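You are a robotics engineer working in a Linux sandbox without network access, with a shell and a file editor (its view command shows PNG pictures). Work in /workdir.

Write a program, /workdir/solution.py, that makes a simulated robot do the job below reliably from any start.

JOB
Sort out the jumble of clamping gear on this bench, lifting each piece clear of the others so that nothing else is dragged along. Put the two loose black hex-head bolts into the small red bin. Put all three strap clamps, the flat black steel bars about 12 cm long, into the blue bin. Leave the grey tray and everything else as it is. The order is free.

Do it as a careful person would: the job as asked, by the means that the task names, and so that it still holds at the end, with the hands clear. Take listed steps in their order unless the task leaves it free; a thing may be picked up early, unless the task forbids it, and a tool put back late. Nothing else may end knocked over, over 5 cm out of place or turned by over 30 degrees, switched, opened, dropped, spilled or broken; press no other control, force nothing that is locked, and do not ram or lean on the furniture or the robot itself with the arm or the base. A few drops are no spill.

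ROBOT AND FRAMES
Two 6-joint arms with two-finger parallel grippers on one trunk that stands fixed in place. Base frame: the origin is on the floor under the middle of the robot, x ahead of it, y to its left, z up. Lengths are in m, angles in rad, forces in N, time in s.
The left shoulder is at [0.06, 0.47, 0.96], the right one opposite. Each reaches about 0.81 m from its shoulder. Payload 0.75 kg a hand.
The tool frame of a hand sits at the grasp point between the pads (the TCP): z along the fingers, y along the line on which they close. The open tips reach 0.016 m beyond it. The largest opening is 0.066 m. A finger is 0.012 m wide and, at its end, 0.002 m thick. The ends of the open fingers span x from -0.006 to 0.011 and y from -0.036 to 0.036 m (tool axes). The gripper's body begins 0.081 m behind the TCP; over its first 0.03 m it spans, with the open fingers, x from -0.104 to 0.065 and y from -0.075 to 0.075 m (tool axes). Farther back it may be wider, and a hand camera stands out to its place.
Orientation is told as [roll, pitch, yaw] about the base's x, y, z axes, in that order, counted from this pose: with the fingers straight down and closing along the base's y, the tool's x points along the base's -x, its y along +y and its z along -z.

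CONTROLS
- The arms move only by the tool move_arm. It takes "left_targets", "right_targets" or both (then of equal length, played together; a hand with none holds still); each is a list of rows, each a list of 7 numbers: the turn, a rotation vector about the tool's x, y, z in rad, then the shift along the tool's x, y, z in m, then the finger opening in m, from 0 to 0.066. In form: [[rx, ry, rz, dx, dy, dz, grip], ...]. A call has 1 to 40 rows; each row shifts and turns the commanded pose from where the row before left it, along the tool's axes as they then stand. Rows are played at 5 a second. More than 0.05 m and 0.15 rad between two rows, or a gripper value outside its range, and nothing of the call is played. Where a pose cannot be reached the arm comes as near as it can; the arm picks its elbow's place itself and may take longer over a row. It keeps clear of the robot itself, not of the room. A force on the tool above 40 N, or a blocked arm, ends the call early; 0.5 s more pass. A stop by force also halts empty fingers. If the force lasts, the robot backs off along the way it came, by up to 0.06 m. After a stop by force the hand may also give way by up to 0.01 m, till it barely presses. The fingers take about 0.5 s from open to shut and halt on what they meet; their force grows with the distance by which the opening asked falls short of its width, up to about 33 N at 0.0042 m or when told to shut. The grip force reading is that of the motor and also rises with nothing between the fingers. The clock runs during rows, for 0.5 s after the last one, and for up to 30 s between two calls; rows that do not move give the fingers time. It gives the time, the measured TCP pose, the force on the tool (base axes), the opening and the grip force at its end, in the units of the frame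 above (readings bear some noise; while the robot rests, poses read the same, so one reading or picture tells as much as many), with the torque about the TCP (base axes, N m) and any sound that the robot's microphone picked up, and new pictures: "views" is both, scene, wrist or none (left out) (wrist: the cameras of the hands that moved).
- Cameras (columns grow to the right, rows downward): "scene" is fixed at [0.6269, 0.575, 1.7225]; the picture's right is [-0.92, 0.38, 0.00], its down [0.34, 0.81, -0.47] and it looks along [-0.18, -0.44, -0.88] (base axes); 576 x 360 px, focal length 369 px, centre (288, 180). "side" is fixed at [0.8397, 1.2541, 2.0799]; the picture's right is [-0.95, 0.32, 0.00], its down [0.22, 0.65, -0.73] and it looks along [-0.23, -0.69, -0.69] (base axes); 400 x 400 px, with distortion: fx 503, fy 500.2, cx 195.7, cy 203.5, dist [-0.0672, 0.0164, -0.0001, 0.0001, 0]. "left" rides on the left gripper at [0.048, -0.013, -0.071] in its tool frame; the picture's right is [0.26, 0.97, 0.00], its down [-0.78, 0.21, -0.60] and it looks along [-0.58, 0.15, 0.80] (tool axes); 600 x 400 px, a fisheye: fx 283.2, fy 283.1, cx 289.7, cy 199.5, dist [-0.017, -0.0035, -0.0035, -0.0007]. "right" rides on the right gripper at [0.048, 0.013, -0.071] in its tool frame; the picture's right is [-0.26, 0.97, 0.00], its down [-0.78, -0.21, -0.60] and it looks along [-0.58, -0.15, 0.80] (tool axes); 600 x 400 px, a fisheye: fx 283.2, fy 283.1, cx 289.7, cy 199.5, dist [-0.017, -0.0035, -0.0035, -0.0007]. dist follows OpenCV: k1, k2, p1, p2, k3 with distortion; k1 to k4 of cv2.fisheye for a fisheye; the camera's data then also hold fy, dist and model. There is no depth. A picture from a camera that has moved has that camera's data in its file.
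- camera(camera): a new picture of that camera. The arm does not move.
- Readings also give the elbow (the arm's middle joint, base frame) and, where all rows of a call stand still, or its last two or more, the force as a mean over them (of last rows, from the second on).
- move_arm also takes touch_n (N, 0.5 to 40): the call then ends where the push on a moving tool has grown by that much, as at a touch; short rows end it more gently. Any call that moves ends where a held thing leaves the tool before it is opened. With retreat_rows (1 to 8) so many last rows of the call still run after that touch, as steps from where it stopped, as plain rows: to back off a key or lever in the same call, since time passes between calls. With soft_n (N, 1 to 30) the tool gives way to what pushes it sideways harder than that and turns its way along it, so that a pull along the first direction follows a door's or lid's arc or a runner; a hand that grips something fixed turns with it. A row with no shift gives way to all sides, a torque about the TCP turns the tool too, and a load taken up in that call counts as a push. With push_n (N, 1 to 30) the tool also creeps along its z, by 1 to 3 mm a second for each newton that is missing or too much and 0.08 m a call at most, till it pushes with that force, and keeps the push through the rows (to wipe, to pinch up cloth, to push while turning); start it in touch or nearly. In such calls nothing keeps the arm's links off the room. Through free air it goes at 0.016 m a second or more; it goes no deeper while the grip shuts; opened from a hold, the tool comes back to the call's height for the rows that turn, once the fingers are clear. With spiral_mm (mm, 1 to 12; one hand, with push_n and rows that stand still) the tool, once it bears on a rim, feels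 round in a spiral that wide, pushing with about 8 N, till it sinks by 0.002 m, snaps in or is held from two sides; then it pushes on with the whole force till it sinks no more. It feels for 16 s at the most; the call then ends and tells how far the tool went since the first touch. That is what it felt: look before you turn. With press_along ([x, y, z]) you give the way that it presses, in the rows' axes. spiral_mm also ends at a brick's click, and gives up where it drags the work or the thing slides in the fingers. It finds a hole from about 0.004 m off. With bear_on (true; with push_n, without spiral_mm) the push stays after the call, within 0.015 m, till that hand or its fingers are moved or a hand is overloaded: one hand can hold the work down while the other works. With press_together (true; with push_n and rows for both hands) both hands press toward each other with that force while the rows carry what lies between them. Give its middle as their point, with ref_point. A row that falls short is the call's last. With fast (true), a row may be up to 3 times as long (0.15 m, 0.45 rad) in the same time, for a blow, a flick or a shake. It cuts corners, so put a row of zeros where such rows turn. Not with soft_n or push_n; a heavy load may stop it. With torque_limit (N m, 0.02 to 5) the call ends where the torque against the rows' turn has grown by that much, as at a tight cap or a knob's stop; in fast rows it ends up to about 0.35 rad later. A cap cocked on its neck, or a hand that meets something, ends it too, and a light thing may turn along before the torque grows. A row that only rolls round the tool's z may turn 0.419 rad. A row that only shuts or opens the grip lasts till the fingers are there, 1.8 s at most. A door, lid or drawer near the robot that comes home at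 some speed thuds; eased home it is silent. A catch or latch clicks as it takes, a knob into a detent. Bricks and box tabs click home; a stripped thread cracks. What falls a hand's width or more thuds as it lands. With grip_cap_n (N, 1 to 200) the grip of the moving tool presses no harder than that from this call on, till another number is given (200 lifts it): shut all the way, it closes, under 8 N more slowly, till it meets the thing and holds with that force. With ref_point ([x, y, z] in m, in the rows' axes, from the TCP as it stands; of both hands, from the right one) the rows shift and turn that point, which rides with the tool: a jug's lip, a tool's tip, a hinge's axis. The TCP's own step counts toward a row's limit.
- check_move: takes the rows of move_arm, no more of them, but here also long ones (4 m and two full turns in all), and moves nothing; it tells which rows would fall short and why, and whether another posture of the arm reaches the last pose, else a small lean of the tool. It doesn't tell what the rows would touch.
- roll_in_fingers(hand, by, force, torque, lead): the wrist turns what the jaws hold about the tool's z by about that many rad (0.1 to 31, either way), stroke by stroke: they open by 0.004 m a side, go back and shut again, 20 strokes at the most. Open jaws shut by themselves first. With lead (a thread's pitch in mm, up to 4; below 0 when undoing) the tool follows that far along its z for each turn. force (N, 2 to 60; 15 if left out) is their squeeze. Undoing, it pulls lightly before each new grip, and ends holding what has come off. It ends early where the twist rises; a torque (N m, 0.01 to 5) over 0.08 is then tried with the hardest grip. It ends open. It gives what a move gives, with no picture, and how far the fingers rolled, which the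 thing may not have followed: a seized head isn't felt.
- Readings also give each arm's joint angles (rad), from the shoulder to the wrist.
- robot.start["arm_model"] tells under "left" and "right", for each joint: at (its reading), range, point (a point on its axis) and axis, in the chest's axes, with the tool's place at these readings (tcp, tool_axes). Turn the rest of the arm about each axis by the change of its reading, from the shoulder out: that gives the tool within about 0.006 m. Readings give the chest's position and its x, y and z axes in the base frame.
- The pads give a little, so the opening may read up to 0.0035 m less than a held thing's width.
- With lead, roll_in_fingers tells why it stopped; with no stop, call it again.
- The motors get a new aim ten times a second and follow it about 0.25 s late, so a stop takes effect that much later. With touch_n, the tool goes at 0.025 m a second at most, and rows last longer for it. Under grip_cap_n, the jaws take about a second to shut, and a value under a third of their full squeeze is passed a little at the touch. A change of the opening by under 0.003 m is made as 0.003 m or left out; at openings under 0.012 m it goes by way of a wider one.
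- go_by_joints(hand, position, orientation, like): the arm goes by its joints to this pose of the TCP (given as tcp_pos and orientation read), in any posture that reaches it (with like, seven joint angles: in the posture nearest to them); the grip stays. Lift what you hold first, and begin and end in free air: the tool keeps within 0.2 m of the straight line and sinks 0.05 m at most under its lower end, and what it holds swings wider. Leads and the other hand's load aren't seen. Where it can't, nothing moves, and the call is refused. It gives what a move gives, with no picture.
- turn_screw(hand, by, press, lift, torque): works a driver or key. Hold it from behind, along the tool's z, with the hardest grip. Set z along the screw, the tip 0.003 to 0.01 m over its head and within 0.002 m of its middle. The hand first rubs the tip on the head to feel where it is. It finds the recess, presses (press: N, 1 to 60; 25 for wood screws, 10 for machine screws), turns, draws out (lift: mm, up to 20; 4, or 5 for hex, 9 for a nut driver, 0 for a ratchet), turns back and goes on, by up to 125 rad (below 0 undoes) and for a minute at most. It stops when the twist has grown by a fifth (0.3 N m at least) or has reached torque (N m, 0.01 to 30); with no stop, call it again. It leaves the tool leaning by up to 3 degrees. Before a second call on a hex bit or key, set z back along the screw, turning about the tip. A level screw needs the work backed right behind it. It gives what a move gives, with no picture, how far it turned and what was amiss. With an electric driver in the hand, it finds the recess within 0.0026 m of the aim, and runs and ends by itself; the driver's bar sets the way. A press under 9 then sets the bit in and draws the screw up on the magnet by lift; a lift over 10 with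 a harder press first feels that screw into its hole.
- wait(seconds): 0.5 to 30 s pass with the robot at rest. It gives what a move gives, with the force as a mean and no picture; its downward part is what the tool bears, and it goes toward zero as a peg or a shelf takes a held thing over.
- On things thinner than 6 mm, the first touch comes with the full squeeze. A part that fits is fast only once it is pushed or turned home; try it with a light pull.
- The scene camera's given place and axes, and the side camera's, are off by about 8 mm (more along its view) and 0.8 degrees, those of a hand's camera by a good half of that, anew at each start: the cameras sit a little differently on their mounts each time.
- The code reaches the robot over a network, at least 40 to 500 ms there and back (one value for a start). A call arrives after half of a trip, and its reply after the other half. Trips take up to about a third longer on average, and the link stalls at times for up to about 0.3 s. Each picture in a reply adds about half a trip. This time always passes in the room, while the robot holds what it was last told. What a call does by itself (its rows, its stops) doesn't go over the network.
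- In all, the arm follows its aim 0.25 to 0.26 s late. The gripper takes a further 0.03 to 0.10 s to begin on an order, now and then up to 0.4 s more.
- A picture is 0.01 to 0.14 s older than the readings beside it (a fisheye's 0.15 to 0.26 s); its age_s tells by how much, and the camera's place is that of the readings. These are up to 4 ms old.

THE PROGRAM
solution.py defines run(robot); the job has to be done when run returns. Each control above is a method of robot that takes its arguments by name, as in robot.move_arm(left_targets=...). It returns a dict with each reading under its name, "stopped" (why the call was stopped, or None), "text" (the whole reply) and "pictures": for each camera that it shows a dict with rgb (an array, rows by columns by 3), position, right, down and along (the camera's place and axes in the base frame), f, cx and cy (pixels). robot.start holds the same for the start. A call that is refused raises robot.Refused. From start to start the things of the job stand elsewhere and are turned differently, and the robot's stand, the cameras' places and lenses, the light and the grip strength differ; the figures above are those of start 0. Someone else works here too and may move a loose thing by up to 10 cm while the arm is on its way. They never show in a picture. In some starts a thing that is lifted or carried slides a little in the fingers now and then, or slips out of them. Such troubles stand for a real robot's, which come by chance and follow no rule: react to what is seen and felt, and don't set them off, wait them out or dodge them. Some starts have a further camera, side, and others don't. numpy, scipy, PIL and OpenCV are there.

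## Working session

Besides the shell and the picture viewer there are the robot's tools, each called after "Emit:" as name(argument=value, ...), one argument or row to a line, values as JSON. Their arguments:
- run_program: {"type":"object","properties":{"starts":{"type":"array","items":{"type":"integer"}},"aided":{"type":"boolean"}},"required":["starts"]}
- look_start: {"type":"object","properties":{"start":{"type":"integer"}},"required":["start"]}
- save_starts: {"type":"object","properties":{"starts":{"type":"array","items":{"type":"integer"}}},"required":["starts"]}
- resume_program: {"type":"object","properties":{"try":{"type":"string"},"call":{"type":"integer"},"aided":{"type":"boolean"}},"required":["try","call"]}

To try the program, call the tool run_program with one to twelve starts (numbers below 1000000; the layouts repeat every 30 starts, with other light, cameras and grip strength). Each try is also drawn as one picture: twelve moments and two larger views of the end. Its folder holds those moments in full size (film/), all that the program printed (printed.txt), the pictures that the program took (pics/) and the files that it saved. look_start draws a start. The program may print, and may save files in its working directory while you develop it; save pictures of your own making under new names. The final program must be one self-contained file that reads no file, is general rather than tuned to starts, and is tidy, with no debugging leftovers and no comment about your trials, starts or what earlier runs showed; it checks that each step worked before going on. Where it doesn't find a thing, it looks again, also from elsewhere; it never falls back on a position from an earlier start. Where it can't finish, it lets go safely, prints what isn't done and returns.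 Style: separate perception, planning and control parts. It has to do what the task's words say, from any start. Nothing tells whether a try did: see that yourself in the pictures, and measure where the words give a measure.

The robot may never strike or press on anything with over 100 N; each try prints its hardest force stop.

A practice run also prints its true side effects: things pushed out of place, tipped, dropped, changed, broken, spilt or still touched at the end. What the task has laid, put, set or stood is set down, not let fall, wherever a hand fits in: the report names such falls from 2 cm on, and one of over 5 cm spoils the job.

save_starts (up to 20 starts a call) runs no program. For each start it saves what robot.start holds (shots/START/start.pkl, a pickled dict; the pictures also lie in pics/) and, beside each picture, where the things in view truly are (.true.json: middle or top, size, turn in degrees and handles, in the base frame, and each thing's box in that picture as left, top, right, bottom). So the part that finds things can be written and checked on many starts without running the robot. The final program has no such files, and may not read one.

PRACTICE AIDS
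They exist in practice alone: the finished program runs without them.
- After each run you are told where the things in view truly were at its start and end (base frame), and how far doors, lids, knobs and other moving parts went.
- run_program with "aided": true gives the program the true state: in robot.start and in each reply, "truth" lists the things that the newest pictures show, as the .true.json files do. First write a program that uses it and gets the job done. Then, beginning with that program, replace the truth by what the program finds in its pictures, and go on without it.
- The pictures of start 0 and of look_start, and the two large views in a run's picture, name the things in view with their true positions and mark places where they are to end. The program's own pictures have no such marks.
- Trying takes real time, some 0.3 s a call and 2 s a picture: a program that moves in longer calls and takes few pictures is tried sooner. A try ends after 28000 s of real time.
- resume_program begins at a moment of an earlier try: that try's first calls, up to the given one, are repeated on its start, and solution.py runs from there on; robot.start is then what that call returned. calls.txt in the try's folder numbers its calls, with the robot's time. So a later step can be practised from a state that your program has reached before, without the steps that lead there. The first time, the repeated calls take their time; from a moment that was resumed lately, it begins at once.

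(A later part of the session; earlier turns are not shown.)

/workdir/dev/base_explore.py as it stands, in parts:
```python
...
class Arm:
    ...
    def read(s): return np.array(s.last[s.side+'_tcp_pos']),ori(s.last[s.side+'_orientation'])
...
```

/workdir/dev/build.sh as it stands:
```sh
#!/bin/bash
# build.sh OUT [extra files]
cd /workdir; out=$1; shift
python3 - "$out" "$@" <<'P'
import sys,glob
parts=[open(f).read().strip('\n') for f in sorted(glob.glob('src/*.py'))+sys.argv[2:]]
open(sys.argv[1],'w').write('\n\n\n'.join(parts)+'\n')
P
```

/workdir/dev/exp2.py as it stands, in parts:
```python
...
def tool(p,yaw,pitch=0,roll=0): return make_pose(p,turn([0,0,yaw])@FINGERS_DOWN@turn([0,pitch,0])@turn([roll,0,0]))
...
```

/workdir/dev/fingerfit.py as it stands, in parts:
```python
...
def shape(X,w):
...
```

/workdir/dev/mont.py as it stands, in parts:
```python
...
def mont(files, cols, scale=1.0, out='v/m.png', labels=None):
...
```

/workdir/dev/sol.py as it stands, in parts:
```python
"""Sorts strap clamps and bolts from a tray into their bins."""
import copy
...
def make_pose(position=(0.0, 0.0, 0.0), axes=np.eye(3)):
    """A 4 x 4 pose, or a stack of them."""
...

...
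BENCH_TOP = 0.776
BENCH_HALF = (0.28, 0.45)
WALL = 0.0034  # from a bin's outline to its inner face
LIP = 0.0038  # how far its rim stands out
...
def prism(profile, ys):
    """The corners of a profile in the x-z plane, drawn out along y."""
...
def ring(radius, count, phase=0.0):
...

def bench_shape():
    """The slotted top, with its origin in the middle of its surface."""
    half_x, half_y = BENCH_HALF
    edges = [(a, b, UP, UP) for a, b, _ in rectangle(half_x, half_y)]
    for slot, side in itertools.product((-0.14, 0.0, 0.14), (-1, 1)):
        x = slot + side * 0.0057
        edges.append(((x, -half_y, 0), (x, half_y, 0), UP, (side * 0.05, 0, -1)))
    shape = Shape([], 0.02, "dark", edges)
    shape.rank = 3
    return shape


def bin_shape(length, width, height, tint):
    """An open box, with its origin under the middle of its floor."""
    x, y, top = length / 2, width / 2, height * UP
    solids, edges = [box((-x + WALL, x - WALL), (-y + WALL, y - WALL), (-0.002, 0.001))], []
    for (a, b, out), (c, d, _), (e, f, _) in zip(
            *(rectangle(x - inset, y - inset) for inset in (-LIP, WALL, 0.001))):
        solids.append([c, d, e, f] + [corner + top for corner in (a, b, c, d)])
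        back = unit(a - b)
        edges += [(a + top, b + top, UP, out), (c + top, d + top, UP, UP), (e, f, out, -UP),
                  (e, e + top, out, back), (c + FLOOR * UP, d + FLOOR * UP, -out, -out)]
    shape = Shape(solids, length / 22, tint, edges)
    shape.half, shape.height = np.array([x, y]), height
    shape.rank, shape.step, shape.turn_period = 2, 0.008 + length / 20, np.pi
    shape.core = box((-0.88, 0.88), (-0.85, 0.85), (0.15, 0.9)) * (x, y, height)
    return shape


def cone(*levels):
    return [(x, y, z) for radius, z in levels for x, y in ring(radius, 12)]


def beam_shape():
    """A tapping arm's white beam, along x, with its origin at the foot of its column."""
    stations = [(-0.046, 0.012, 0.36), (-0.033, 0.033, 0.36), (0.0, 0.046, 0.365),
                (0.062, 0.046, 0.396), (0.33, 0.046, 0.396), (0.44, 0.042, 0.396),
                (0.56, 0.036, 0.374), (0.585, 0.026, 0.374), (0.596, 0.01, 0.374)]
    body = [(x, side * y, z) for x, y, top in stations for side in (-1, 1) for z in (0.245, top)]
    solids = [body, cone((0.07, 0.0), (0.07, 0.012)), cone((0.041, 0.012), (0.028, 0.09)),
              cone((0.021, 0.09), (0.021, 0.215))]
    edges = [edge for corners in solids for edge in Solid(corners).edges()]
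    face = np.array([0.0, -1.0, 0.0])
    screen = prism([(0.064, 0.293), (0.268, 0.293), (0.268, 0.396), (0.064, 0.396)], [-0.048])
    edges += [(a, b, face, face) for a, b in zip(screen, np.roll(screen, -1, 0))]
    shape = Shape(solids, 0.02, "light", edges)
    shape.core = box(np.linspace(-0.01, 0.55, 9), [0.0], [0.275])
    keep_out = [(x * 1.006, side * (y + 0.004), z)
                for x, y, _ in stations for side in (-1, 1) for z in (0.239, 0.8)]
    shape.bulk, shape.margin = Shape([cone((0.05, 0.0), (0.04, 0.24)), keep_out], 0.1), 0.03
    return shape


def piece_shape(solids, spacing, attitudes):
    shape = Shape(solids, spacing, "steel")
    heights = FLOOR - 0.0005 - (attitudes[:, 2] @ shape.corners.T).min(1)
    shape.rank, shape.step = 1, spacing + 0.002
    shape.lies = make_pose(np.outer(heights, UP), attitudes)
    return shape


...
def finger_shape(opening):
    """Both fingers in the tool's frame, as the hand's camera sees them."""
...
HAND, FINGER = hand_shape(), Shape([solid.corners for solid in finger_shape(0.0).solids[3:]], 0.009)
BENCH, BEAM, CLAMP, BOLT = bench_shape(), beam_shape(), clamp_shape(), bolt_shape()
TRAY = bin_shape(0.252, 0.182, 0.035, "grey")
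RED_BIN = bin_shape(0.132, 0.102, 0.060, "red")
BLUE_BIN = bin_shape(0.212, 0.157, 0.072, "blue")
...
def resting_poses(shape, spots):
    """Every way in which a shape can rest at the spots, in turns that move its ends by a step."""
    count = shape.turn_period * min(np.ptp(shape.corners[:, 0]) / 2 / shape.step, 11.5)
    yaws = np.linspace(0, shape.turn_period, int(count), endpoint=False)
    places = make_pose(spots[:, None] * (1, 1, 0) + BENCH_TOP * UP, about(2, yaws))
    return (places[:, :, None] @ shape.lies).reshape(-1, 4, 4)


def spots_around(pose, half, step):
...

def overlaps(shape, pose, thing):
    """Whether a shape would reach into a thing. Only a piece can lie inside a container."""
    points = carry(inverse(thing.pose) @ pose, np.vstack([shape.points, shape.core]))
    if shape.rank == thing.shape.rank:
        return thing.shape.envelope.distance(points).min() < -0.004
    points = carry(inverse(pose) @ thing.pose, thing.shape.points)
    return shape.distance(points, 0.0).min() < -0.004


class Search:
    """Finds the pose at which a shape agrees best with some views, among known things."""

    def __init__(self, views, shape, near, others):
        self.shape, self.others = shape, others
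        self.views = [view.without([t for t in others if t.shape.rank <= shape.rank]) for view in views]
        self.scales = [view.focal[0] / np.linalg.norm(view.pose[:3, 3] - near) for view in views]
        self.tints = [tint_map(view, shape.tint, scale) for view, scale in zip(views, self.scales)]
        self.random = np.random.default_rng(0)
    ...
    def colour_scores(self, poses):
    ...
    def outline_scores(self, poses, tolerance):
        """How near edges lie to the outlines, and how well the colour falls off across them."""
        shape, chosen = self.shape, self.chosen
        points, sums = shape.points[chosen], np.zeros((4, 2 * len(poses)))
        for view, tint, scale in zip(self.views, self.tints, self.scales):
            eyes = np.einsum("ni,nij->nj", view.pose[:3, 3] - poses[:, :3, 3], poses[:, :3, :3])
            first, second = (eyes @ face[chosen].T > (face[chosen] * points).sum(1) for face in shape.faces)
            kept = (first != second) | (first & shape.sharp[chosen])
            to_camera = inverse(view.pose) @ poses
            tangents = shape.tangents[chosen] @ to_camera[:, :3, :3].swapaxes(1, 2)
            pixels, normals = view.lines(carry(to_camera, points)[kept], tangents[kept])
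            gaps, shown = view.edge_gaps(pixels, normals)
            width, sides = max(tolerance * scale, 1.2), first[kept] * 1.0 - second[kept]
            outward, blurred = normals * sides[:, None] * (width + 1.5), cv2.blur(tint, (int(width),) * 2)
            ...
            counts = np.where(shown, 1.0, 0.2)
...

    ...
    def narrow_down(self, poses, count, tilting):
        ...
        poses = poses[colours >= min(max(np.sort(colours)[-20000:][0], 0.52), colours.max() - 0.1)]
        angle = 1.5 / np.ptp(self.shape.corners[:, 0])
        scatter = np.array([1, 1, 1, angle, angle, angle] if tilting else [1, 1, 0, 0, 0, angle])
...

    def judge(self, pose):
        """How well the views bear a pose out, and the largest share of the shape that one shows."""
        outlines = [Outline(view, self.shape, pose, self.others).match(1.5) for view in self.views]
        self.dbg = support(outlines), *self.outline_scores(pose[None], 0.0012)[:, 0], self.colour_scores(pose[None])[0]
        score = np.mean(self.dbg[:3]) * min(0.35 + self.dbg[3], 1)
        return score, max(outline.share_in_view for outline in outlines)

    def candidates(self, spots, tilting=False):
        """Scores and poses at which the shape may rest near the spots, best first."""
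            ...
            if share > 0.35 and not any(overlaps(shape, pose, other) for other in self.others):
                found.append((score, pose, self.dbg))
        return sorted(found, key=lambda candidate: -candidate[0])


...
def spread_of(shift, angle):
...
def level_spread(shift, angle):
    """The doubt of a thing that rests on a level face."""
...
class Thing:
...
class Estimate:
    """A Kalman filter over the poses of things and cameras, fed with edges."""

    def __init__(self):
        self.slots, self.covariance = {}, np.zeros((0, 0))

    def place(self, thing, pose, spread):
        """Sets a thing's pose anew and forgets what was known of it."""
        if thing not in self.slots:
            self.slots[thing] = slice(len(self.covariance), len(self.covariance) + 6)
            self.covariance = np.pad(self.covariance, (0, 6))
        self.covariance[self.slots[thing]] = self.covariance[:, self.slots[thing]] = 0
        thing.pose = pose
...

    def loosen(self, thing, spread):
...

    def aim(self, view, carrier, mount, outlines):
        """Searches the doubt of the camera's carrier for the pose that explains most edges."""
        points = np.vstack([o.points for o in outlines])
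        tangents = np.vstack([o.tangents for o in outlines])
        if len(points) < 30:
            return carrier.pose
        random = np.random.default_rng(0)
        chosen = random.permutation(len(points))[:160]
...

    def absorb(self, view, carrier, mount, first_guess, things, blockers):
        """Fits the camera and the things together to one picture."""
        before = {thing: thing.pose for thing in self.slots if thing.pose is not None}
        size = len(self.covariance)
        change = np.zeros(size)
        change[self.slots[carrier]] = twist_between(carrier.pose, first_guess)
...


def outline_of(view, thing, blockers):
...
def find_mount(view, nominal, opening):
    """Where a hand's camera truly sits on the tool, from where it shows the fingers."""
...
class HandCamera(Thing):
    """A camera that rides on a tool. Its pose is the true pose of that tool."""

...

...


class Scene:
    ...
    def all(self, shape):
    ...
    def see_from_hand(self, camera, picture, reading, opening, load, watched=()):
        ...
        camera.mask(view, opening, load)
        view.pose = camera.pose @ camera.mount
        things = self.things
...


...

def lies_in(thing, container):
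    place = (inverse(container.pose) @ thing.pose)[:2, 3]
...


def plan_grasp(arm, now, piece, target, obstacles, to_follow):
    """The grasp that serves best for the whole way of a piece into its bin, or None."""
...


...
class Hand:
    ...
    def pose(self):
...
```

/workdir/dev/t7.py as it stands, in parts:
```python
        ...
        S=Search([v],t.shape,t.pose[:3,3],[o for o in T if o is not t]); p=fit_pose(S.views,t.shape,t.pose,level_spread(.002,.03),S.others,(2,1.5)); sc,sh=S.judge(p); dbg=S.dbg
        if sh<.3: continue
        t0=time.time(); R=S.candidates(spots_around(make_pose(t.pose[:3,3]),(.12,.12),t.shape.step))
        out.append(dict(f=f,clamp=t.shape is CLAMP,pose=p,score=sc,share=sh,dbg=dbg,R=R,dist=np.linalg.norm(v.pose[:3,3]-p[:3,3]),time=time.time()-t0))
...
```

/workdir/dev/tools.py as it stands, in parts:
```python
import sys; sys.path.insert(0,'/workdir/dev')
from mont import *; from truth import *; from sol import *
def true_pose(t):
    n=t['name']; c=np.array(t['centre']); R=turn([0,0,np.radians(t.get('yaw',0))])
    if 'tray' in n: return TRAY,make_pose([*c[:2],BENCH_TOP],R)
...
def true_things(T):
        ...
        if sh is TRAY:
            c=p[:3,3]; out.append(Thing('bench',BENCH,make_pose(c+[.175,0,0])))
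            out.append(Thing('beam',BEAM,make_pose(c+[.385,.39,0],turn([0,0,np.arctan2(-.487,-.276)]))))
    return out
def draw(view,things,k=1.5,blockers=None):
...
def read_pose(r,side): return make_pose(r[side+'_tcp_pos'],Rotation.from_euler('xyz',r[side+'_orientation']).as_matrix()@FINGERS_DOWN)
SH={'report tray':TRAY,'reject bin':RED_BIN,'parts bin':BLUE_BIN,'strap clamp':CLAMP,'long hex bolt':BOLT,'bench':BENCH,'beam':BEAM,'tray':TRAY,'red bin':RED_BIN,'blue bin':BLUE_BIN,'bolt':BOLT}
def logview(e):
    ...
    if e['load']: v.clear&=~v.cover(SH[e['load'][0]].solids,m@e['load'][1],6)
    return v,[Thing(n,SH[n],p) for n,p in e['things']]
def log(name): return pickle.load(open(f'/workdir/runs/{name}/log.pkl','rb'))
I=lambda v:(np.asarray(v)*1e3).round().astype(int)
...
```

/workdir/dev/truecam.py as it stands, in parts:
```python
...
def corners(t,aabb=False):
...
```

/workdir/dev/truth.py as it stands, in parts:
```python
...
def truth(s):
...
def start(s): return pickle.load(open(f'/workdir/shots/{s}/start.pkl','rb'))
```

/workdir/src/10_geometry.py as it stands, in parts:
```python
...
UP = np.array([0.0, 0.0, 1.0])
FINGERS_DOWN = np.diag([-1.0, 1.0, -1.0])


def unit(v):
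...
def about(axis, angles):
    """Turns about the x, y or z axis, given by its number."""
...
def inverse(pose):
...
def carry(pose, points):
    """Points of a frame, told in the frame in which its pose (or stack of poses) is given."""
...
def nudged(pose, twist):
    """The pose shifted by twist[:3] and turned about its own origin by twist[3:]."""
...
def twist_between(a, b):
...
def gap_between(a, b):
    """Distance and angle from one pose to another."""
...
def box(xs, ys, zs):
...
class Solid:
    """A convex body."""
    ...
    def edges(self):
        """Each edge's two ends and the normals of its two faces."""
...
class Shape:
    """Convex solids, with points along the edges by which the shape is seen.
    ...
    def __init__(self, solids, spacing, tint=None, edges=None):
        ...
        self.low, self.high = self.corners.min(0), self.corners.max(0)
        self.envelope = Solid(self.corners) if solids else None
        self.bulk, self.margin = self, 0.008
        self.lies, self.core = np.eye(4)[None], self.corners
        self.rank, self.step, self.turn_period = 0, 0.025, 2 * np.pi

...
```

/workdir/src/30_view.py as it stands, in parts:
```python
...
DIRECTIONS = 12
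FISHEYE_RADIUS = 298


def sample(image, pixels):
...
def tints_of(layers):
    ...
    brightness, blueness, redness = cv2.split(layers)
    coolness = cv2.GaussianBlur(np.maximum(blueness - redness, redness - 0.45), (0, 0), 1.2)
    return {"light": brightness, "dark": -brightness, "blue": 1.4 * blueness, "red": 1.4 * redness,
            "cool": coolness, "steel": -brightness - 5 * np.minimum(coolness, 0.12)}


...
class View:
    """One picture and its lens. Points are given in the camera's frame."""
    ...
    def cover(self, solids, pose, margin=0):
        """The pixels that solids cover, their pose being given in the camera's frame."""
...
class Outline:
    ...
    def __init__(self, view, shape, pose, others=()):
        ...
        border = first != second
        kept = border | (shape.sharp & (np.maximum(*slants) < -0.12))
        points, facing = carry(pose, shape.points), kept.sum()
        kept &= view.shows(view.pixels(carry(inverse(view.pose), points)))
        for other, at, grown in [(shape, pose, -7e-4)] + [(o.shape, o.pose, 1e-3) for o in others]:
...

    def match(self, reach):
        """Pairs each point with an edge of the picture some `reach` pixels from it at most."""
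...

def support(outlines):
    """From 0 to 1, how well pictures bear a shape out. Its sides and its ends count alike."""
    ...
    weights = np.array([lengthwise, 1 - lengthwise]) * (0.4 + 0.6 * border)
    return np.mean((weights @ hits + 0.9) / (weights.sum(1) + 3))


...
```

View /workdir/v/a.png

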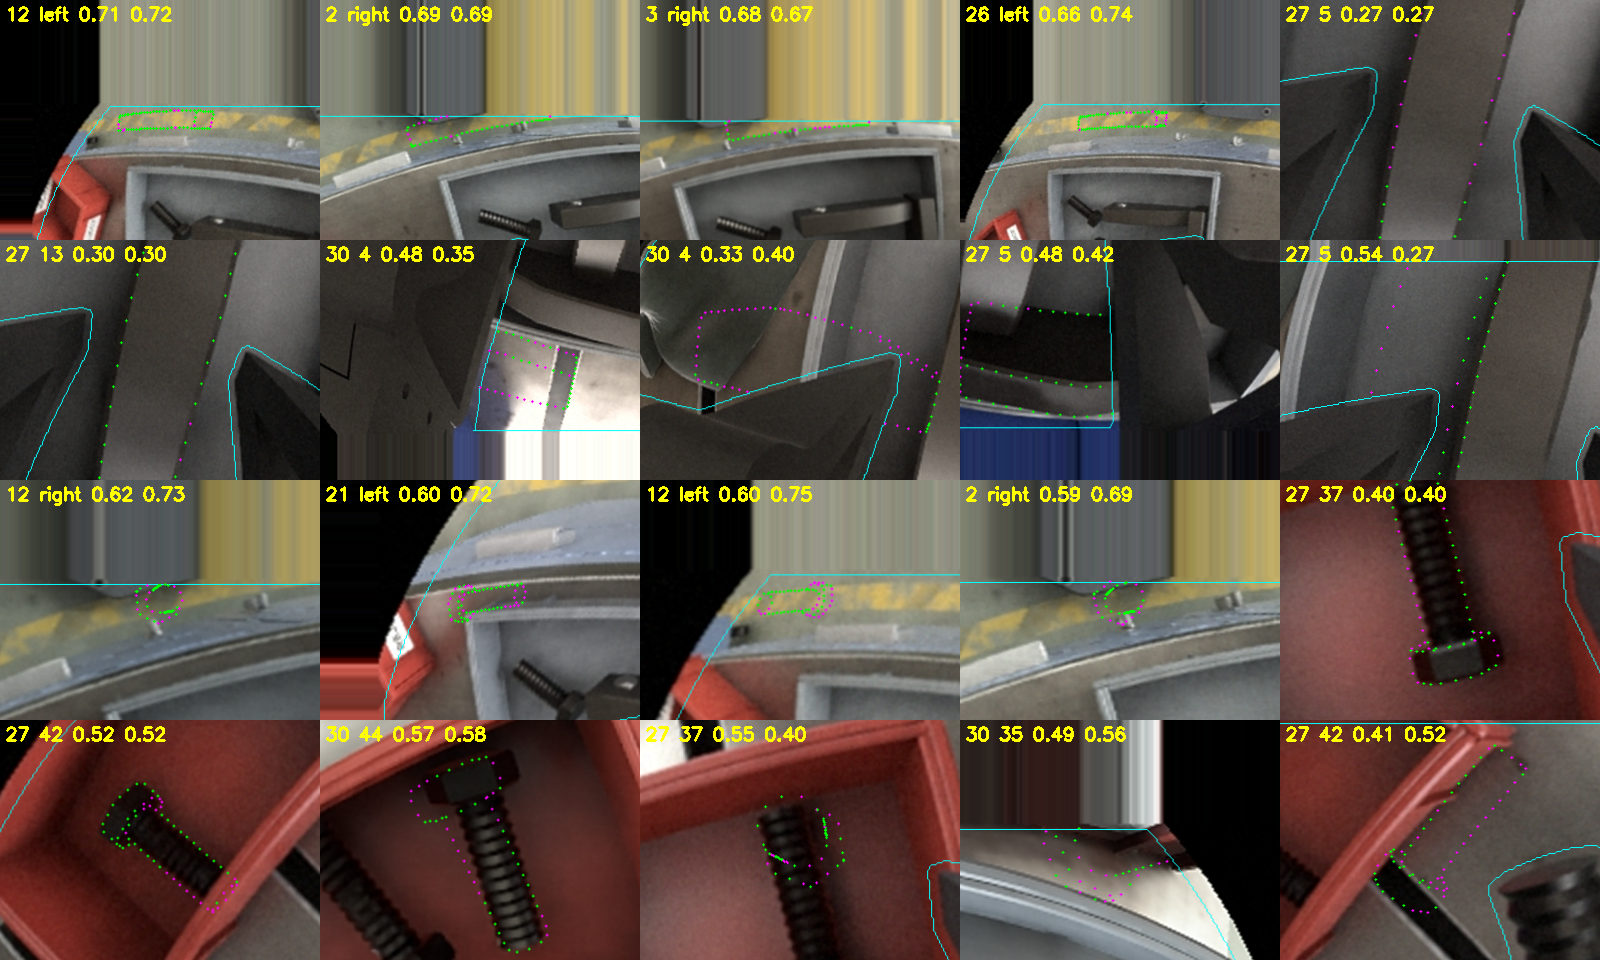

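```bash
cd /workdir && export OMP_NUM_THREADS=1 && python3 - <<'E'
p='src/30_view.py'; s=open(p).read()
s=s.replace('''cv2.GaussianBlur(np.maximum(blueness - redness, redness - 0.45), (0, 0), 1.2)''','''cv2.GaussianBlur(blueness - redness, (0, 0), 1.2)''')
s=s.replace('''5 * np.minimum(coolness, 0.12)''','''5 * np.minimum(np.abs(coolness + 0.27), 0.38)''')
open(p,'w').write(s)
p='dev/t7.py'; s=open(p).read()
s=s.replace("if sh<.3: continue","if sh<.4 or v.pose[2,3]<.9: continue\n        B=[b for b in T if b.shape.rank==2 and lies_in(t,b)][0]")
s=s.replace("make_pose(t.pose[:3,3]),(.12,.12)","B.pose,B.shape.half-.012")
open(p,'w').write(s)
E
dev/build.sh dev/sol.py; cd dev; time (python3 t7.py 0 & python3 t7.py 1; wait); python3 t7b.py
```

```text
clamp 185 time 0.94
 true [0.344 0.394 0.473 0.559 0.657] [0.398 0.475 0.536 0.611 0.718] [0.285 0.34  0.428 0.511 0.589] [0.076 0.171 0.341 0.501 0.664] [0.745 0.786 0.817 0.88  0.914]
 far  [0.494 0.577 0.592 0.599] [0.43  0.567 0.645 0.681] [0.455 0.563 0.627 0.649] [0.613 0.699 0.72  0.746] [0.914 0.933 0.933 0.933]
 top wrong 27 of which outscoring 15
bolt 155 time 0.48
 true [0.424 0.565 0.643 0.683 0.712] [0.615 0.641 0.723 0.756 0.78 ] [0.429 0.486 0.518 0.559 0.599] [-0.027  0.353  0.586  0.699  0.76 ] [0.771 0.85  0.88  0.9   0.914]
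 far  [0.427 0.482 0.542 0.566] [0.366 0.53  0.594 0.687] [0.358 0.424 0.502 0.511] [0.524 0.613 0.665 0.698] [0.902 0.914 0.914 0.914]
 top wrong 2 of which outscoring 1
real	2m20.218s
user	4m26.790s
sys	0m7.023s
```

View /workdir/v/a.png

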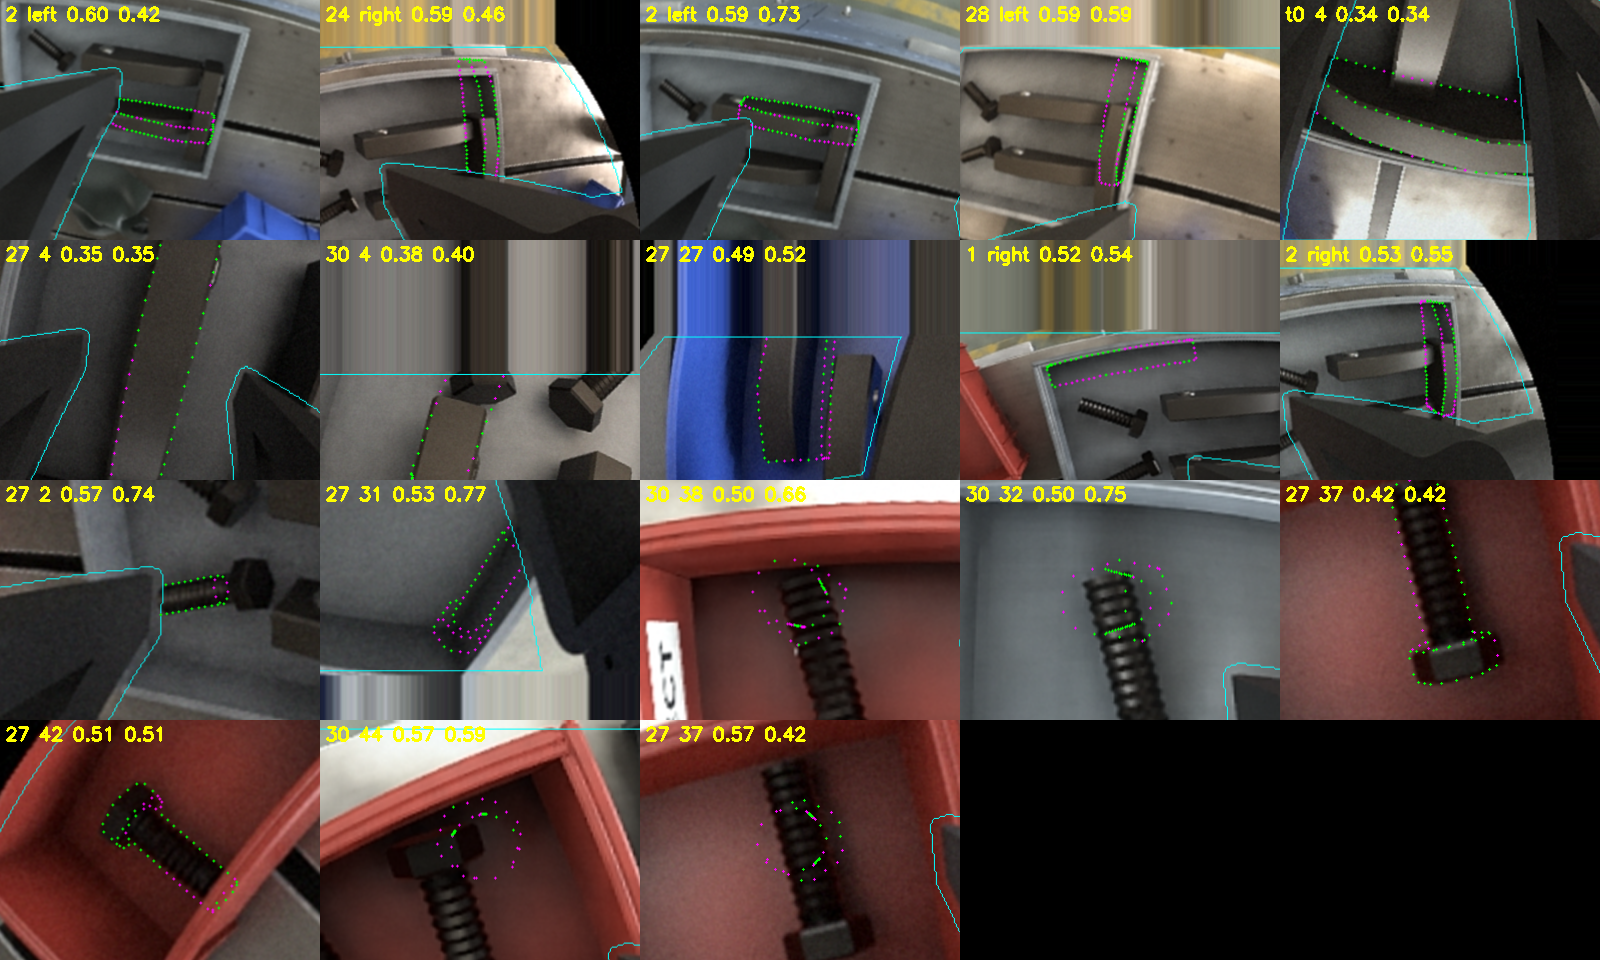

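```bash
cd /workdir && export OMP_NUM_THREADS=1 && python3 - <<'E'
p='src/20_models.py'; s=open(p).read()
a=s.index('def bench_shape'); b=s.index('def bin_shape')
open('dev/bench.py','w').write('BENCH_HALF = (0.28, 0.45)\n'+s[a:b]+'BENCH=bench_shape()\n')
s=s[:a]+s[b:]
s=s.replace('BENCH_HALF = (0.28, 0.45)\n','').replace('BENCH, BEAM, CLAMP, BOLT = bench_shape(), ','BEAM, CLAMP, BOLT = ')
s=s.replace('shape.rank, shape.step, shape.turn_period = 2,','shape.rank, shape.step, shape.turn_period = CONTAINER,').replace('shape.rank, shape.step = 1,','shape.rank, shape.step = PIECE,')
open(p,'w').write(s)
p='src/10_geometry.py'; s=open(p).read()
s=s.replace('self.turn_period = 0, ','self.turn_period = OVERHEAD, ')
s=s.replace('''-1.0, 1.0, -1.0])
''','''-1.0, 1.0, -1.0])
OVERHEAD, PIECE, CONTAINER = range(3)  # ranks of things, as they cover each other from above
''')
open(p,'w').write(s)
p='src/30_view.py'; s=open(p).read()
s=s.replace('def support(outlines):','def support(outlines, unseen):').replace('(weights @ hits + 0.9)','(weights @ hits + 3 * unseen)')
s=s.replace('''        kept = border | (shape.sharp & (np.maximum(*slants) < -0.12))
''','''        kept = border | (shape.sharp & (np.maximum(*slants) < -0.12))
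        kept &= np.abs((shape.tangents * sight).sum(1)) < END_ON
''')
s=s.replace('FISHEYE_RADIUS = 298\n','FISHEYE_RADIUS = 298\nEND_ON = 0.94  # an edge that points at the eye more than this tells nothing\n')
open(p,'w').write(s)
p='src/35_search.py'; s=open(p).read()
a=s.index('def overlaps'); b=s.index('class Search')
s=s[:a]+'''def overlaps(shape, pose, thing):
    """Whether a shape would reach into a thing. Only a piece can lie inside a container."""
    pose = inverse(thing.pose) @ pose
    if shape.rank == PIECE:
        inner = np.linspace(0, shape.corners - 0.004 * np.sign(shape.corners), 25).reshape(-1, 3)
        return thing.shape.distance(carry(pose, inner), 0.001).min() < 0
    return (shape.rank == thing.shape.rank
            and thing.shape.envelope.distance(carry(pose, shape.points)).min() < -0.015)


'''+s[b:]
s=s.replace('''            to_camera = inverse(view.pose) @ poses
''','''            kept &= np.abs(unit(eyes) @ shape.tangents[chosen].T) < END_ON
            to_camera = inverse(view.pose) @ poses
''')
s=s.replace('''        self.dbg = support(outlines), *self.outline_scores(pose[None], 0.0012)[:, 0], self.colour_scores(pose[None])[0]
        score = np.mean(self.dbg[:3]) * min(0.35 + self.dbg[3], 1)
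''','''        edges, contrast = self.outline_scores(pose[None], 0.0012)[:, 0]
        score = 0.5 * support(outlines, 0.3) + 0.25 * edges + 0.25 * contrast
        score *= min(0.4 + self.colour_scores(pose[None])[0], 1)
''').replace("found.append((score, pose, self.dbg))","found.append((score, pose))")
open(p,'w').write(s)

p='src/40_estimate.py'; s=open(p).read()
s=s.replace('''    def aim(self, view, carrier, mount, outlines):
        """Searches the doubt of the camera's carrier for the pose that explains most edges."""
        points = np.vstack([o.points for o in outlines])
        tangents = np.vstack([o.tangents for o in outlines])
        if len(points) < 30:
            return carrier.pose
''','''    def saved(self):
        return self.covariance.copy(), {thing: thing.pose for thing in self.slots}

    def restore(self, saved):
        self.covariance = saved[0].copy()
        for thing, pose in saved[1].items():
            thing.pose = pose

    def aim(self, camera, outlines):
        """Searches a camera's doubt for the pose that explains most edges."""
        view = camera.view
        points = np.vstack([o.points for o in outlines])
        tangents = np.vstack([o.tangents for o in outlines])
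''')
s=s.replace('def absorb(self, view, carrier, mount, first_guess, things, blockers):','def absorb(self, camera, first_guess, things, blockers):')
s=s.replace('        size = len(self.covariance)\n','        view, size = camera.view, len(self.covariance)\n')
s=s.replace('carrier','camera').replace('@ mount','@ camera.mount')
s=s.replace('''    def __init__(self):
        self.slots, self.covariance = {}, np.zeros((0, 0))
''','''    def __init__(self, things):
        self.slots = {thing: slice(6 * i, 6 * i + 6) for i, thing in enumerate(things)}
        self.covariance = np.zeros((6 * len(things),) * 2)
''')
s=s.replace('''        if thing not in self.slots:
            self.slots[thing] = slice(len(self.covariance), len(self.covariance) + 6)
            self.covariance = np.pad(self.covariance, (0, 6))
''','')
open(p,'w').write(s)
E
cat > src/50_scene.py <<'E'
# --------------------------------------------------------------------------------------
# Perception: the scene, kept up to date picture by picture
# --------------------------------------------------------------------------------------

WORK_AREA = make_pose((0.55, 0.0, BENCH_TOP))
WORK_HALF = {CONTAINER: (0.35, 0.6), OVERHEAD: (0.5, 0.65)}
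FOUND_SPREADS = {OVERHEAD: level_spread(0.03, 0.05), CONTAINER: level_spread(0.03, 0.1),
                 PIECE: level_spread(0.003, 0.05)}


def levelled(pose):
    return make_pose((*pose[:2, 3], BENCH_TOP), about(2, np.arctan2(pose[1, 0], pose[0, 0])))


def lies_in(thing, container):
    if thing.pose is None or container.pose is None:
        return False
    place = (inverse(container.pose) @ thing.pose)[:3, 3]
    return bool((np.abs(place) < (*container.shape.half - WALL, container.shape.height + 0.005)).all())


class Camera(Thing):
    """A fixed camera with its newest view."""

    def __init__(self, name, picture):
        self.view, self.mount, self.spread = View(picture), np.eye(4), spread_of(0.008, 0.014)
        super().__init__(name, pose=self.view.pose)


class HandCamera(Camera):
    """A camera that rides on a tool. Its pose is the true pose of that tool."""

    def __init__(self, side, picture, reading, width):
        super().__init__(side, picture)
        self.mount = find_mount(self.view, inverse(reading) @ self.view.pose, width)
        self.pose, self.reading, self.spread = reading, reading, spread_of(0.006, 0.05)
        self.hide(finger_shape(width), np.eye(4))

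    def hide(self, shape, pose):
        self.view.clear = self.view.clear & ~self.view.cover(shape.solids, inverse(self.mount) @ pose, 4)

    def advance(self, picture, reading, width, load):
        """Takes a new view, and tells how much doubt the way to it has added."""
        shift, angle = gap_between(self.reading, reading)
        travel = min(shift + 0.1 * angle, 0.3)
        self.pose = nudged(reading, twist_between(self.reading, self.pose))
        self.view, self.reading = View(picture), reading
        self.hide(finger_shape(width), np.eye(4))
        if load:
            self.follow_load(load)
            self.hide(load.shape, load.pose)
        return spread_of(0.001 + 0.01 * travel, 0.005 + 0.06 * travel)

    def follow_load(self, load):
        """Sees how far a piece has slid or swung between the fingers."""
        self.view.pose = self.mount
        search = Search([self.view], load.shape, load.pose[:3, 3], [])
        scatter, twists = np.array([0.006, 0, 0.005, 0, 0.2, 0]), np.zeros((1, 6))
        for tolerance, count, share in ((0.002, 1500, 1.0), (0.001, 40, 0.3), (0.0006, 40, 0.1)):
            twists = twists.repeat(count, 0)
            twists[1:] += share * search.random.normal(size=twists[1:].shape) * (scatter > 0)
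            scores = search.outline_scores(nudged(load.pose, twists * scatter), tolerance).T @ (0.8, 0.2)
            twists = twists[np.argsort(0.03 * np.linalg.norm(twists, axis=1) - scores)[:15]]
        load.pose = nudged(load.pose, twists[0] * scatter)


class Scene:
    """What is on the bench. A thing whose place is not known has no pose."""

    def __init__(self, cameras):
        self.beam, self.tray = Thing("tapping arm", BEAM), Thing("tray", TRAY)
        self.blue_bin, self.red_bin = Thing("blue bin", BLUE_BIN), Thing("red bin", RED_BIN)
        self.clamps = [Thing("strap clamp", CLAMP) for _ in range(3)]
        self.bolts = [Thing("bolt", BOLT) for _ in range(2)]
        self.containers = [self.blue_bin, self.red_bin, self.tray]
        self.fixtures, self.pieces = [self.beam] + self.containers, self.clamps + self.bolts
        self.cameras, self.recent = cameras, []
        self.estimate = Estimate(cameras + self.fixtures + self.pieces)
        for camera in cameras:
            self.estimate.loosen(camera, camera.spread)

    def known(self, but=None):
        return [t for t in self.fixtures + self.pieces if t.pose is not None and t is not but]

    def place(self, thing, pose):
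        self.estimate.place(thing, pose, FOUND_SPREADS[thing.shape.rank])

    def move(self, thing, pose):
        """Notes a change on the bench, which the earlier views do not show."""
        self.recent = []
        if thing in self.containers:
            for piece in self.pieces:
                if lies_in(piece, thing):
                    self.place(piece, None if pose is None else pose @ inverse(thing.pose) @ piece.pose)
        self.place(thing, pose)

    def register(self, camera, things):
        """Sets a camera and some things right by the camera's newest view."""
        camera.view.pose = camera.pose @ camera.mount
        outlines = {thing: outline_of(camera.view, thing, self.known()) for thing in things}
        if sum(len(outline.points) for outline in outlines.values()) >= 20:
            guess = self.estimate.aim(camera, outlines.values())
            shown = [thing for thing in things if len(outlines[thing].points)]
            self.estimate.absorb(camera, guess, shown, self.known())

    def register_all(self):
        for camera in self.cameras:
            self.register(camera, self.known())
        for camera in self.cameras:
            camera.view.pose = camera.pose @ camera.mount

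    def find_fixtures(self):
        """Looks for the large things in the newest views of all cameras."""
        views = self.recent = [camera.view for camera in self.cameras]
        for thing in self.fixtures:
            if thing.pose is None:
                self.place(thing, self.vote(thing.shape, views))
        saved = self.estimate.saved()
        self.register_all()
        for thing in self.fixtures:
            if thing.pose is not None:
                search = Search(views, thing.shape, thing.pose[:3, 3], self.known(thing))
                found = search.candidates(spots_around(thing.pose, (0.12, 0.12), thing.shape.step))
                found.append((search.judge(thing.pose)[0], thing.pose))
                thing.pose = saved[1][thing] = max(found, key=lambda candidate: candidate[0])[1]
        self.estimate.restore(saved)
        self.register_all()

    def vote(self, shape, views):
        """The pose on which views agree best, although their cameras are not yet set right."""
        spots = spots_around(WORK_AREA, WORK_HALF[shape.rank], shape.step)
        lists = [Search([view], shape, WORK_AREA[:3, 3], self.known()).candidates(spots, view.fisheye)
                 for view in views]

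        def alike(a, b):
            twist, period = twist_between(a, b), shape.turn_period
            return np.linalg.norm(twist[:3]) < 0.06 and (twist[5] + 0.25) % period < 0.5

        def votes(pose):
            return sum(max((score ** 4 for score, other in found if alike(pose, other)), default=0)
                       for found in lists)

        tallies = [(votes(pose) + score ** 4 * (0.1 if view.fisheye else 0.5), pose)
                   for view, found in zip(views, lists) for score, pose in found]
        tally, pose = max(tallies, key=lambda entry: entry[0], default=(0, None))
        self.dbg = getattr(self, "dbg", []) + [tally ** 0.25]
        return levelled(pose) if tally ** 0.25 > 0.3 else None

    def see(self, camera):
        """Takes in the newest view of a hand's camera, and follows what has been moved."""
        saved = self.estimate.saved()
        self.register(camera, self.known())
        doubted = [thing for thing in self.known(self.beam) if self.support(thing, camera.view) < 0.55]
        if doubted:
            self.estimate.restore(saved)
            doubted += [piece for piece in self.pieces for thing in doubted
                        if thing in self.containers and lies_in(piece, thing)]
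            self.register(camera, [thing for thing in self.known() if thing not in doubted])
            for thing in self.known():
                if thing in doubted and thing.pose is not None:
                    self.trace(thing, camera)
        self.recent = self.recent[-4:] + [camera.view]

    def support(self, thing, view):
        """How well a view bears a thing out; fully, if it shows too little of it to tell."""
        outline = outline_of(view, thing, self.known())
        distance = np.linalg.norm(view.pose[:3, 3] - thing.pose[:3, 3])
        if outline.share_in_view < 0.25 or distance > (0.3 if thing in self.pieces else 0.45):
            return 1.0
        return support([outline.match(1.5)], 0.65)

    def trace(self, thing, camera):
        """Looks for a thing around the place where a view fails to show it."""
        view, shape = camera.view, thing.shape
        if self.support(thing, view) < 0.55:
            search = Search([view], shape, thing.pose[:3, 3], self.known(thing))
            spots = spots_around(levelled(thing.pose), (0.12, 0.12), shape.step)
            for container in self.containers:
                if shape.rank == PIECE and lies_in(thing, container):
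                    spots = spots_in(container, shape.step)
            score, pose = (search.candidates(spots, shape.rank == CONTAINER) + [(0, None)])[0]
            if score > max(search.judge(thing.pose)[0] + 0.1, 0.55):
                self.move(thing, pose if shape.rank == PIECE else facing(levelled(pose), thing.pose))
            elif self.support(thing, view) < 0.38:
                self.move(thing, None)
        if thing.pose is not None:
            self.register(camera, [thing])

    def find_pieces(self, camera, spots, least, tilting=False):
        """Looks for the missing pieces in the recent views, taking the clearest first."""
        while missing := {piece.shape: piece for piece in self.pieces if piece.pose is None}:
            found = [(*candidate, piece) for shape, piece in missing.items() for candidate in
                     Search(self.recent[::-1], shape, spots.mean(0), self.known()).candidates(spots, tilting)]
            score, pose, piece = max(found, key=lambda entry: entry[0], default=(0, None, None))
            self.dbg = getattr(self, "dbg", []) + [score]
            if score < least:
                break
            self.place(piece, pose)
            self.trace(piece, camera)


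def facing(pose, other):
    """A container's pose, turned half round if that brings it nearer to another."""
    return pose @ make_pose(axes=about(2, np.pi * (pose[:3, 0] @ other[:3, 0] < 0)))


def spots_in(container, step):
    return spots_around(container.pose, container.shape.half - 0.012, step)
E
python3 - <<'E'
p='/workdir/src/65_plan.py'; s=open(p).read()
a=s.index('def lies_in'); b=s.index('def plan_grasp'); open(p,'w').write(s[:a]+s[b:])
p='/workdir/dev/tools.py'; s=open(p).read()
s=s.replace("from sol import *\n","from sol import *\nexec(open('/workdir/dev/bench.py').read())\n"); open(p,'w').write(s)
E
dev/build.sh dev/sol.py; cd dev; cat > t9.py <<'E'
from tools import *
import time
def begin(d,names):
    cams=[HandCamera(c,d['pictures'][c],read_pose(d,c),d[c+'_gripper_width']) if c in('left','right') else Camera(c,d['pictures'][c]) for c in names]
    S=Scene(cams); S.find_fixtures(); return S
def errors(S,A):
    T={t.shape:t.pose for t in A}; K=[t for t in S.containers if t.pose is not None]
    a,b=np.array([t.pose[:2,3] for t in K])@[1,1j],np.array([T[t.shape][:2,3] for t in K])@[1,1j]
    ang=np.angle(((b-b.mean())*np.conj(a-a.mean())).sum()); sh=b.mean()-a.mean()*np.exp(1j*ang); G=make_pose([sh.real,sh.imag,0],about(2,ang)); out=[]
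    for t in S.fixtures:
        if t.pose is None: out.append(.999); continue
        p=G@t.pose
        if t is not S.beam: p=facing(p,T[t.shape])
        out.append(np.linalg.norm(carry(p,t.shape.corners)-carry(T[t.shape],t.shape.corners),axis=1).max())
    return G,I(out),int(1e3*abs(a.mean()-b.mean()))
if __name__=='__main__':
  names=sys.argv[1].split(','); E=[]
  for s in map(int,sys.argv[2:] or range(70)):
    t0=time.time(); S=begin(start(s),names); G,e,g=errors(S,true_things(truth(s))); sup=[min(S.support(t,c.view) for t in S.known(S.beam)) for c in S.cameras[-2:]]
    E.append([*e,g,*(100*np.array(S.dbg+sup)),time.time()-t0])
    if e[0]>15 or e[1:].max()>6 or min(sup)<.6: print(s,np.array(E[-1]).astype(int),flush=True)
  print(np.percentile(E,[0,50,90,100],axis=0).astype(int))
E
time (timeout 570 python3 t9.py scene,left,right $(seq 0 2 50) > /tmp/a & timeout 570 python3 t9.py scene,left,right $(seq 1 2 53) > /tmp/b; wait; cat /tmp/a /tmp/b)
```

```text
0 [750   1   1   0   7  54  88  68  83  85  81  13]
20 [752   2   1   1   3  51  79  75  76  85  80  12]
42 [ 8  4  7  4  2 49 79 65 78 56 71 13]
[[  1   0   1   0   0  37  60  52  60  56  68  12]
 [  5   2   2   1   4  53  78  71  76  85  81  13]
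 [  9   3   3   3   8  58  87  76  82 100 100  14]
 [752   4   7   4  10  59  89  82  87 100 100  15]]
1 [889   3   2   1   3  53  64  62  77 100  86  11]
3 [757   1 999   2   4  58  54   0  70  73  85  11]
9 [749   2   4   1   2  56  82  58  75  74 100  13]
13 [753   1   1   1   2  58  45  57  61  87  72  13]
23 [756   2   2   2   4  54  83  52  75 100  76  12]
27 [1276    1    1    0    0   38   50   93   75   75   80   13]
39 [751  10 139  12  12  57  70  55  64 100 100  13]
43 [761   2   3   1   0  56  64  44  65  86  70  12]
45 [1280    4    2    6    1   42   57   59   72   72   82   13]
51 [744   3   2   1   2  51  76  57  71  79  85  14]
[[   3    1    1    0    0   38   45    0   59   72   70   11]
 [   7    2    2    1    3   54   75   67   75   85   82   13]
 [ 812    4    4    5    5   58   86   78   81  100  100   14]
 [1280   10  999   12   12   60   90   93   81  100  100   14]]
real	5m57.483s
user	11m27.508s
sys	0m12.543s
```

```bash
cd /workdir && export OMP_NUM_THREADS=1 && python3 - <<'E'
p='src/20_models.py'; s=open(p).read()
a=s.index('def cone'); b=s.index('def piece_shape')
s=s[:a]+'''def beam_shape():
    """A tapping arm's white beam, along x, with its origin on the bench under its free end."""
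    def column(*levels):
        return [(x - 0.6, y, z) for radius, z in levels for x, y in ring(radius, 12)]

    stations = [(-0.646, 0.012, 0.36), (-0.633, 0.033, 0.36), (-0.6, 0.046, 0.365),
                (-0.538, 0.046, 0.396), (-0.27, 0.046, 0.396), (-0.16, 0.042, 0.396),
                (-0.04, 0.036, 0.374), (-0.015, 0.026, 0.374), (-0.004, 0.01, 0.374)]
    body = [(x, side * y, z) for x, y, top in stations for side in (-1, 1) for z in (0.245, top)]
    solids = [body, column((0.07, 0.0), (0.07, 0.012)), column((0.041, 0.012), (0.028, 0.09)),
              column((0.021, 0.09), (0.021, 0.215))]
    edges = [edge for corners in solids for edge in Solid(corners).edges()]
    face = np.array([0.0, -1.0, 0.0])
    screen = prism([(-0.536, 0.293), (-0.332, 0.293), (-0.332, 0.396), (-0.536, 0.396)], [-0.048])
    edges += [(a, b, face, face) for a, b in zip(screen, np.roll(screen, -1, 0))]
    shape = Shape(solids, 0.02, "light", edges)
    shape.core = box(np.linspace(-0.61, -0.05, 9), [0.0], [0.275])
    keep_out = [(x * 1.01 + 0.004, side * (y + 0.004), z)
                for x, y, _ in stations for side in (-1, 1) for z in (0.239, 0.8)]
    shape.bulk, shape.margin = Shape([column((0.05, 0.0), (0.04, 0.24)), keep_out], 0.1), 0.03
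    return shape


'''+s[b:]
open(p,'w').write(s)
p='src/50_scene.py'; s=open(p).read()
s=s.replace('WORK_HALF = {CONTAINER: (0.35, 0.6), OVERHEAD: (0.5, 0.65)}','WORK_HALF = (0.33, 0.55)').replace('WORK_HALF[shape.rank]','WORK_HALF').replace('(0.55, 0.0, BENCH_TOP)','(0.53, 0.0, BENCH_TOP)')
open(p,'w').write(s)
p='src/35_search.py'; s=open(p).read()
s=s.replace("count = shape.turn_period * min(np.ptp(shape.corners[:, 0]) / 2 / shape.step, 11.5)","count = shape.turn_period * shape.radius / shape.step")
s=s.replace("angle = 1.5 / np.ptp(self.shape.corners[:, 0])","angle = 0.8 / self.shape.radius")
open(p,'w').write(s)
p='src/10_geometry.py'; s=open(p).read()
s=s.replace("        self.envelope = Solid(self.corners) if solids else None\n","        self.envelope, self.radius = Solid(self.corners), np.abs(self.corners[:, 0]).max()\n")
open(p,'w').write(s)
for p in ('dev/tools.py','dev/truthmodels.py'):
    s=open(p).read()
    s=s.replace("exec(open('/workdir/dev/bench.py').read())\n","")
    s=s.replace("; out.append(Thing('bench',BENCH,make_pose(c+[.175,0,0])))","").replace("np.arctan2(-.487,-.276)]))))","np.arctan2(-.487,-.276)]))@make_pose([.6,0,0])))")
    s=s.replace("'bench':BENCH,","'tapping arm':BEAM,").replace("for n,p in e['things']]","for n,p in e['things'] if n not in('bench','beam')]")
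    open(p,'w').write(s)
E
dev/build.sh dev/sol.py; cd dev; time (timeout 570 python3 t9.py scene,left,right 0 20 1 3 9 65 66 > /tmp/a & timeout 570 python3 t9.py scene,left,right 13 23 27 39 43 45 51 > /tmp/b; wait; cat /tmp/a /tmp/b); python3 -c "
from t9 import *
ims=[]
for s in (3,39,27):
    S=begin(start(s),['scene','left','right']); ims+=[draw(c.view,S.known(),1) for c in S.cameras]
mont(ims,3,.85,'/workdir/v/a.png')"
```

```text
3 [  2   1 999   1   3  46  66   0  70  76  87  13]
9 [ 41   1   3   2   1  39  80  56  73  75 100  13]
65 [1043    1    1    1    1   30   87   71   71  100   83   13]
[[   1    1    1    0    1   30   66    0   70   75   71   13]
 [   3    2    2    1    3   46   79   71   74   85   83   13]
 [ 441    2  401    2    4   52   88   76   78  100   92   13]
 [1043    3  999    3    7   54   88   76   78  100  100   14]]
27 [518  17  14  31  18  32  57  93  77 100 100  13]
43 [93  2  2  1  0 52 76 41 63 86 77 13]
[[  2   2   1   1   0  32  57  41  63  77  76  12]
 [ 12   2   3   3   1  48  76  64  73  86  82  13]
 [263   9   7  15  13  52  79  85  77 100 100  13]
 [518  17  14  31  18  53  84  93  77 100 100  13]]
real	1m34.770s
user	3m0.033s
sys	0m5.393s
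```

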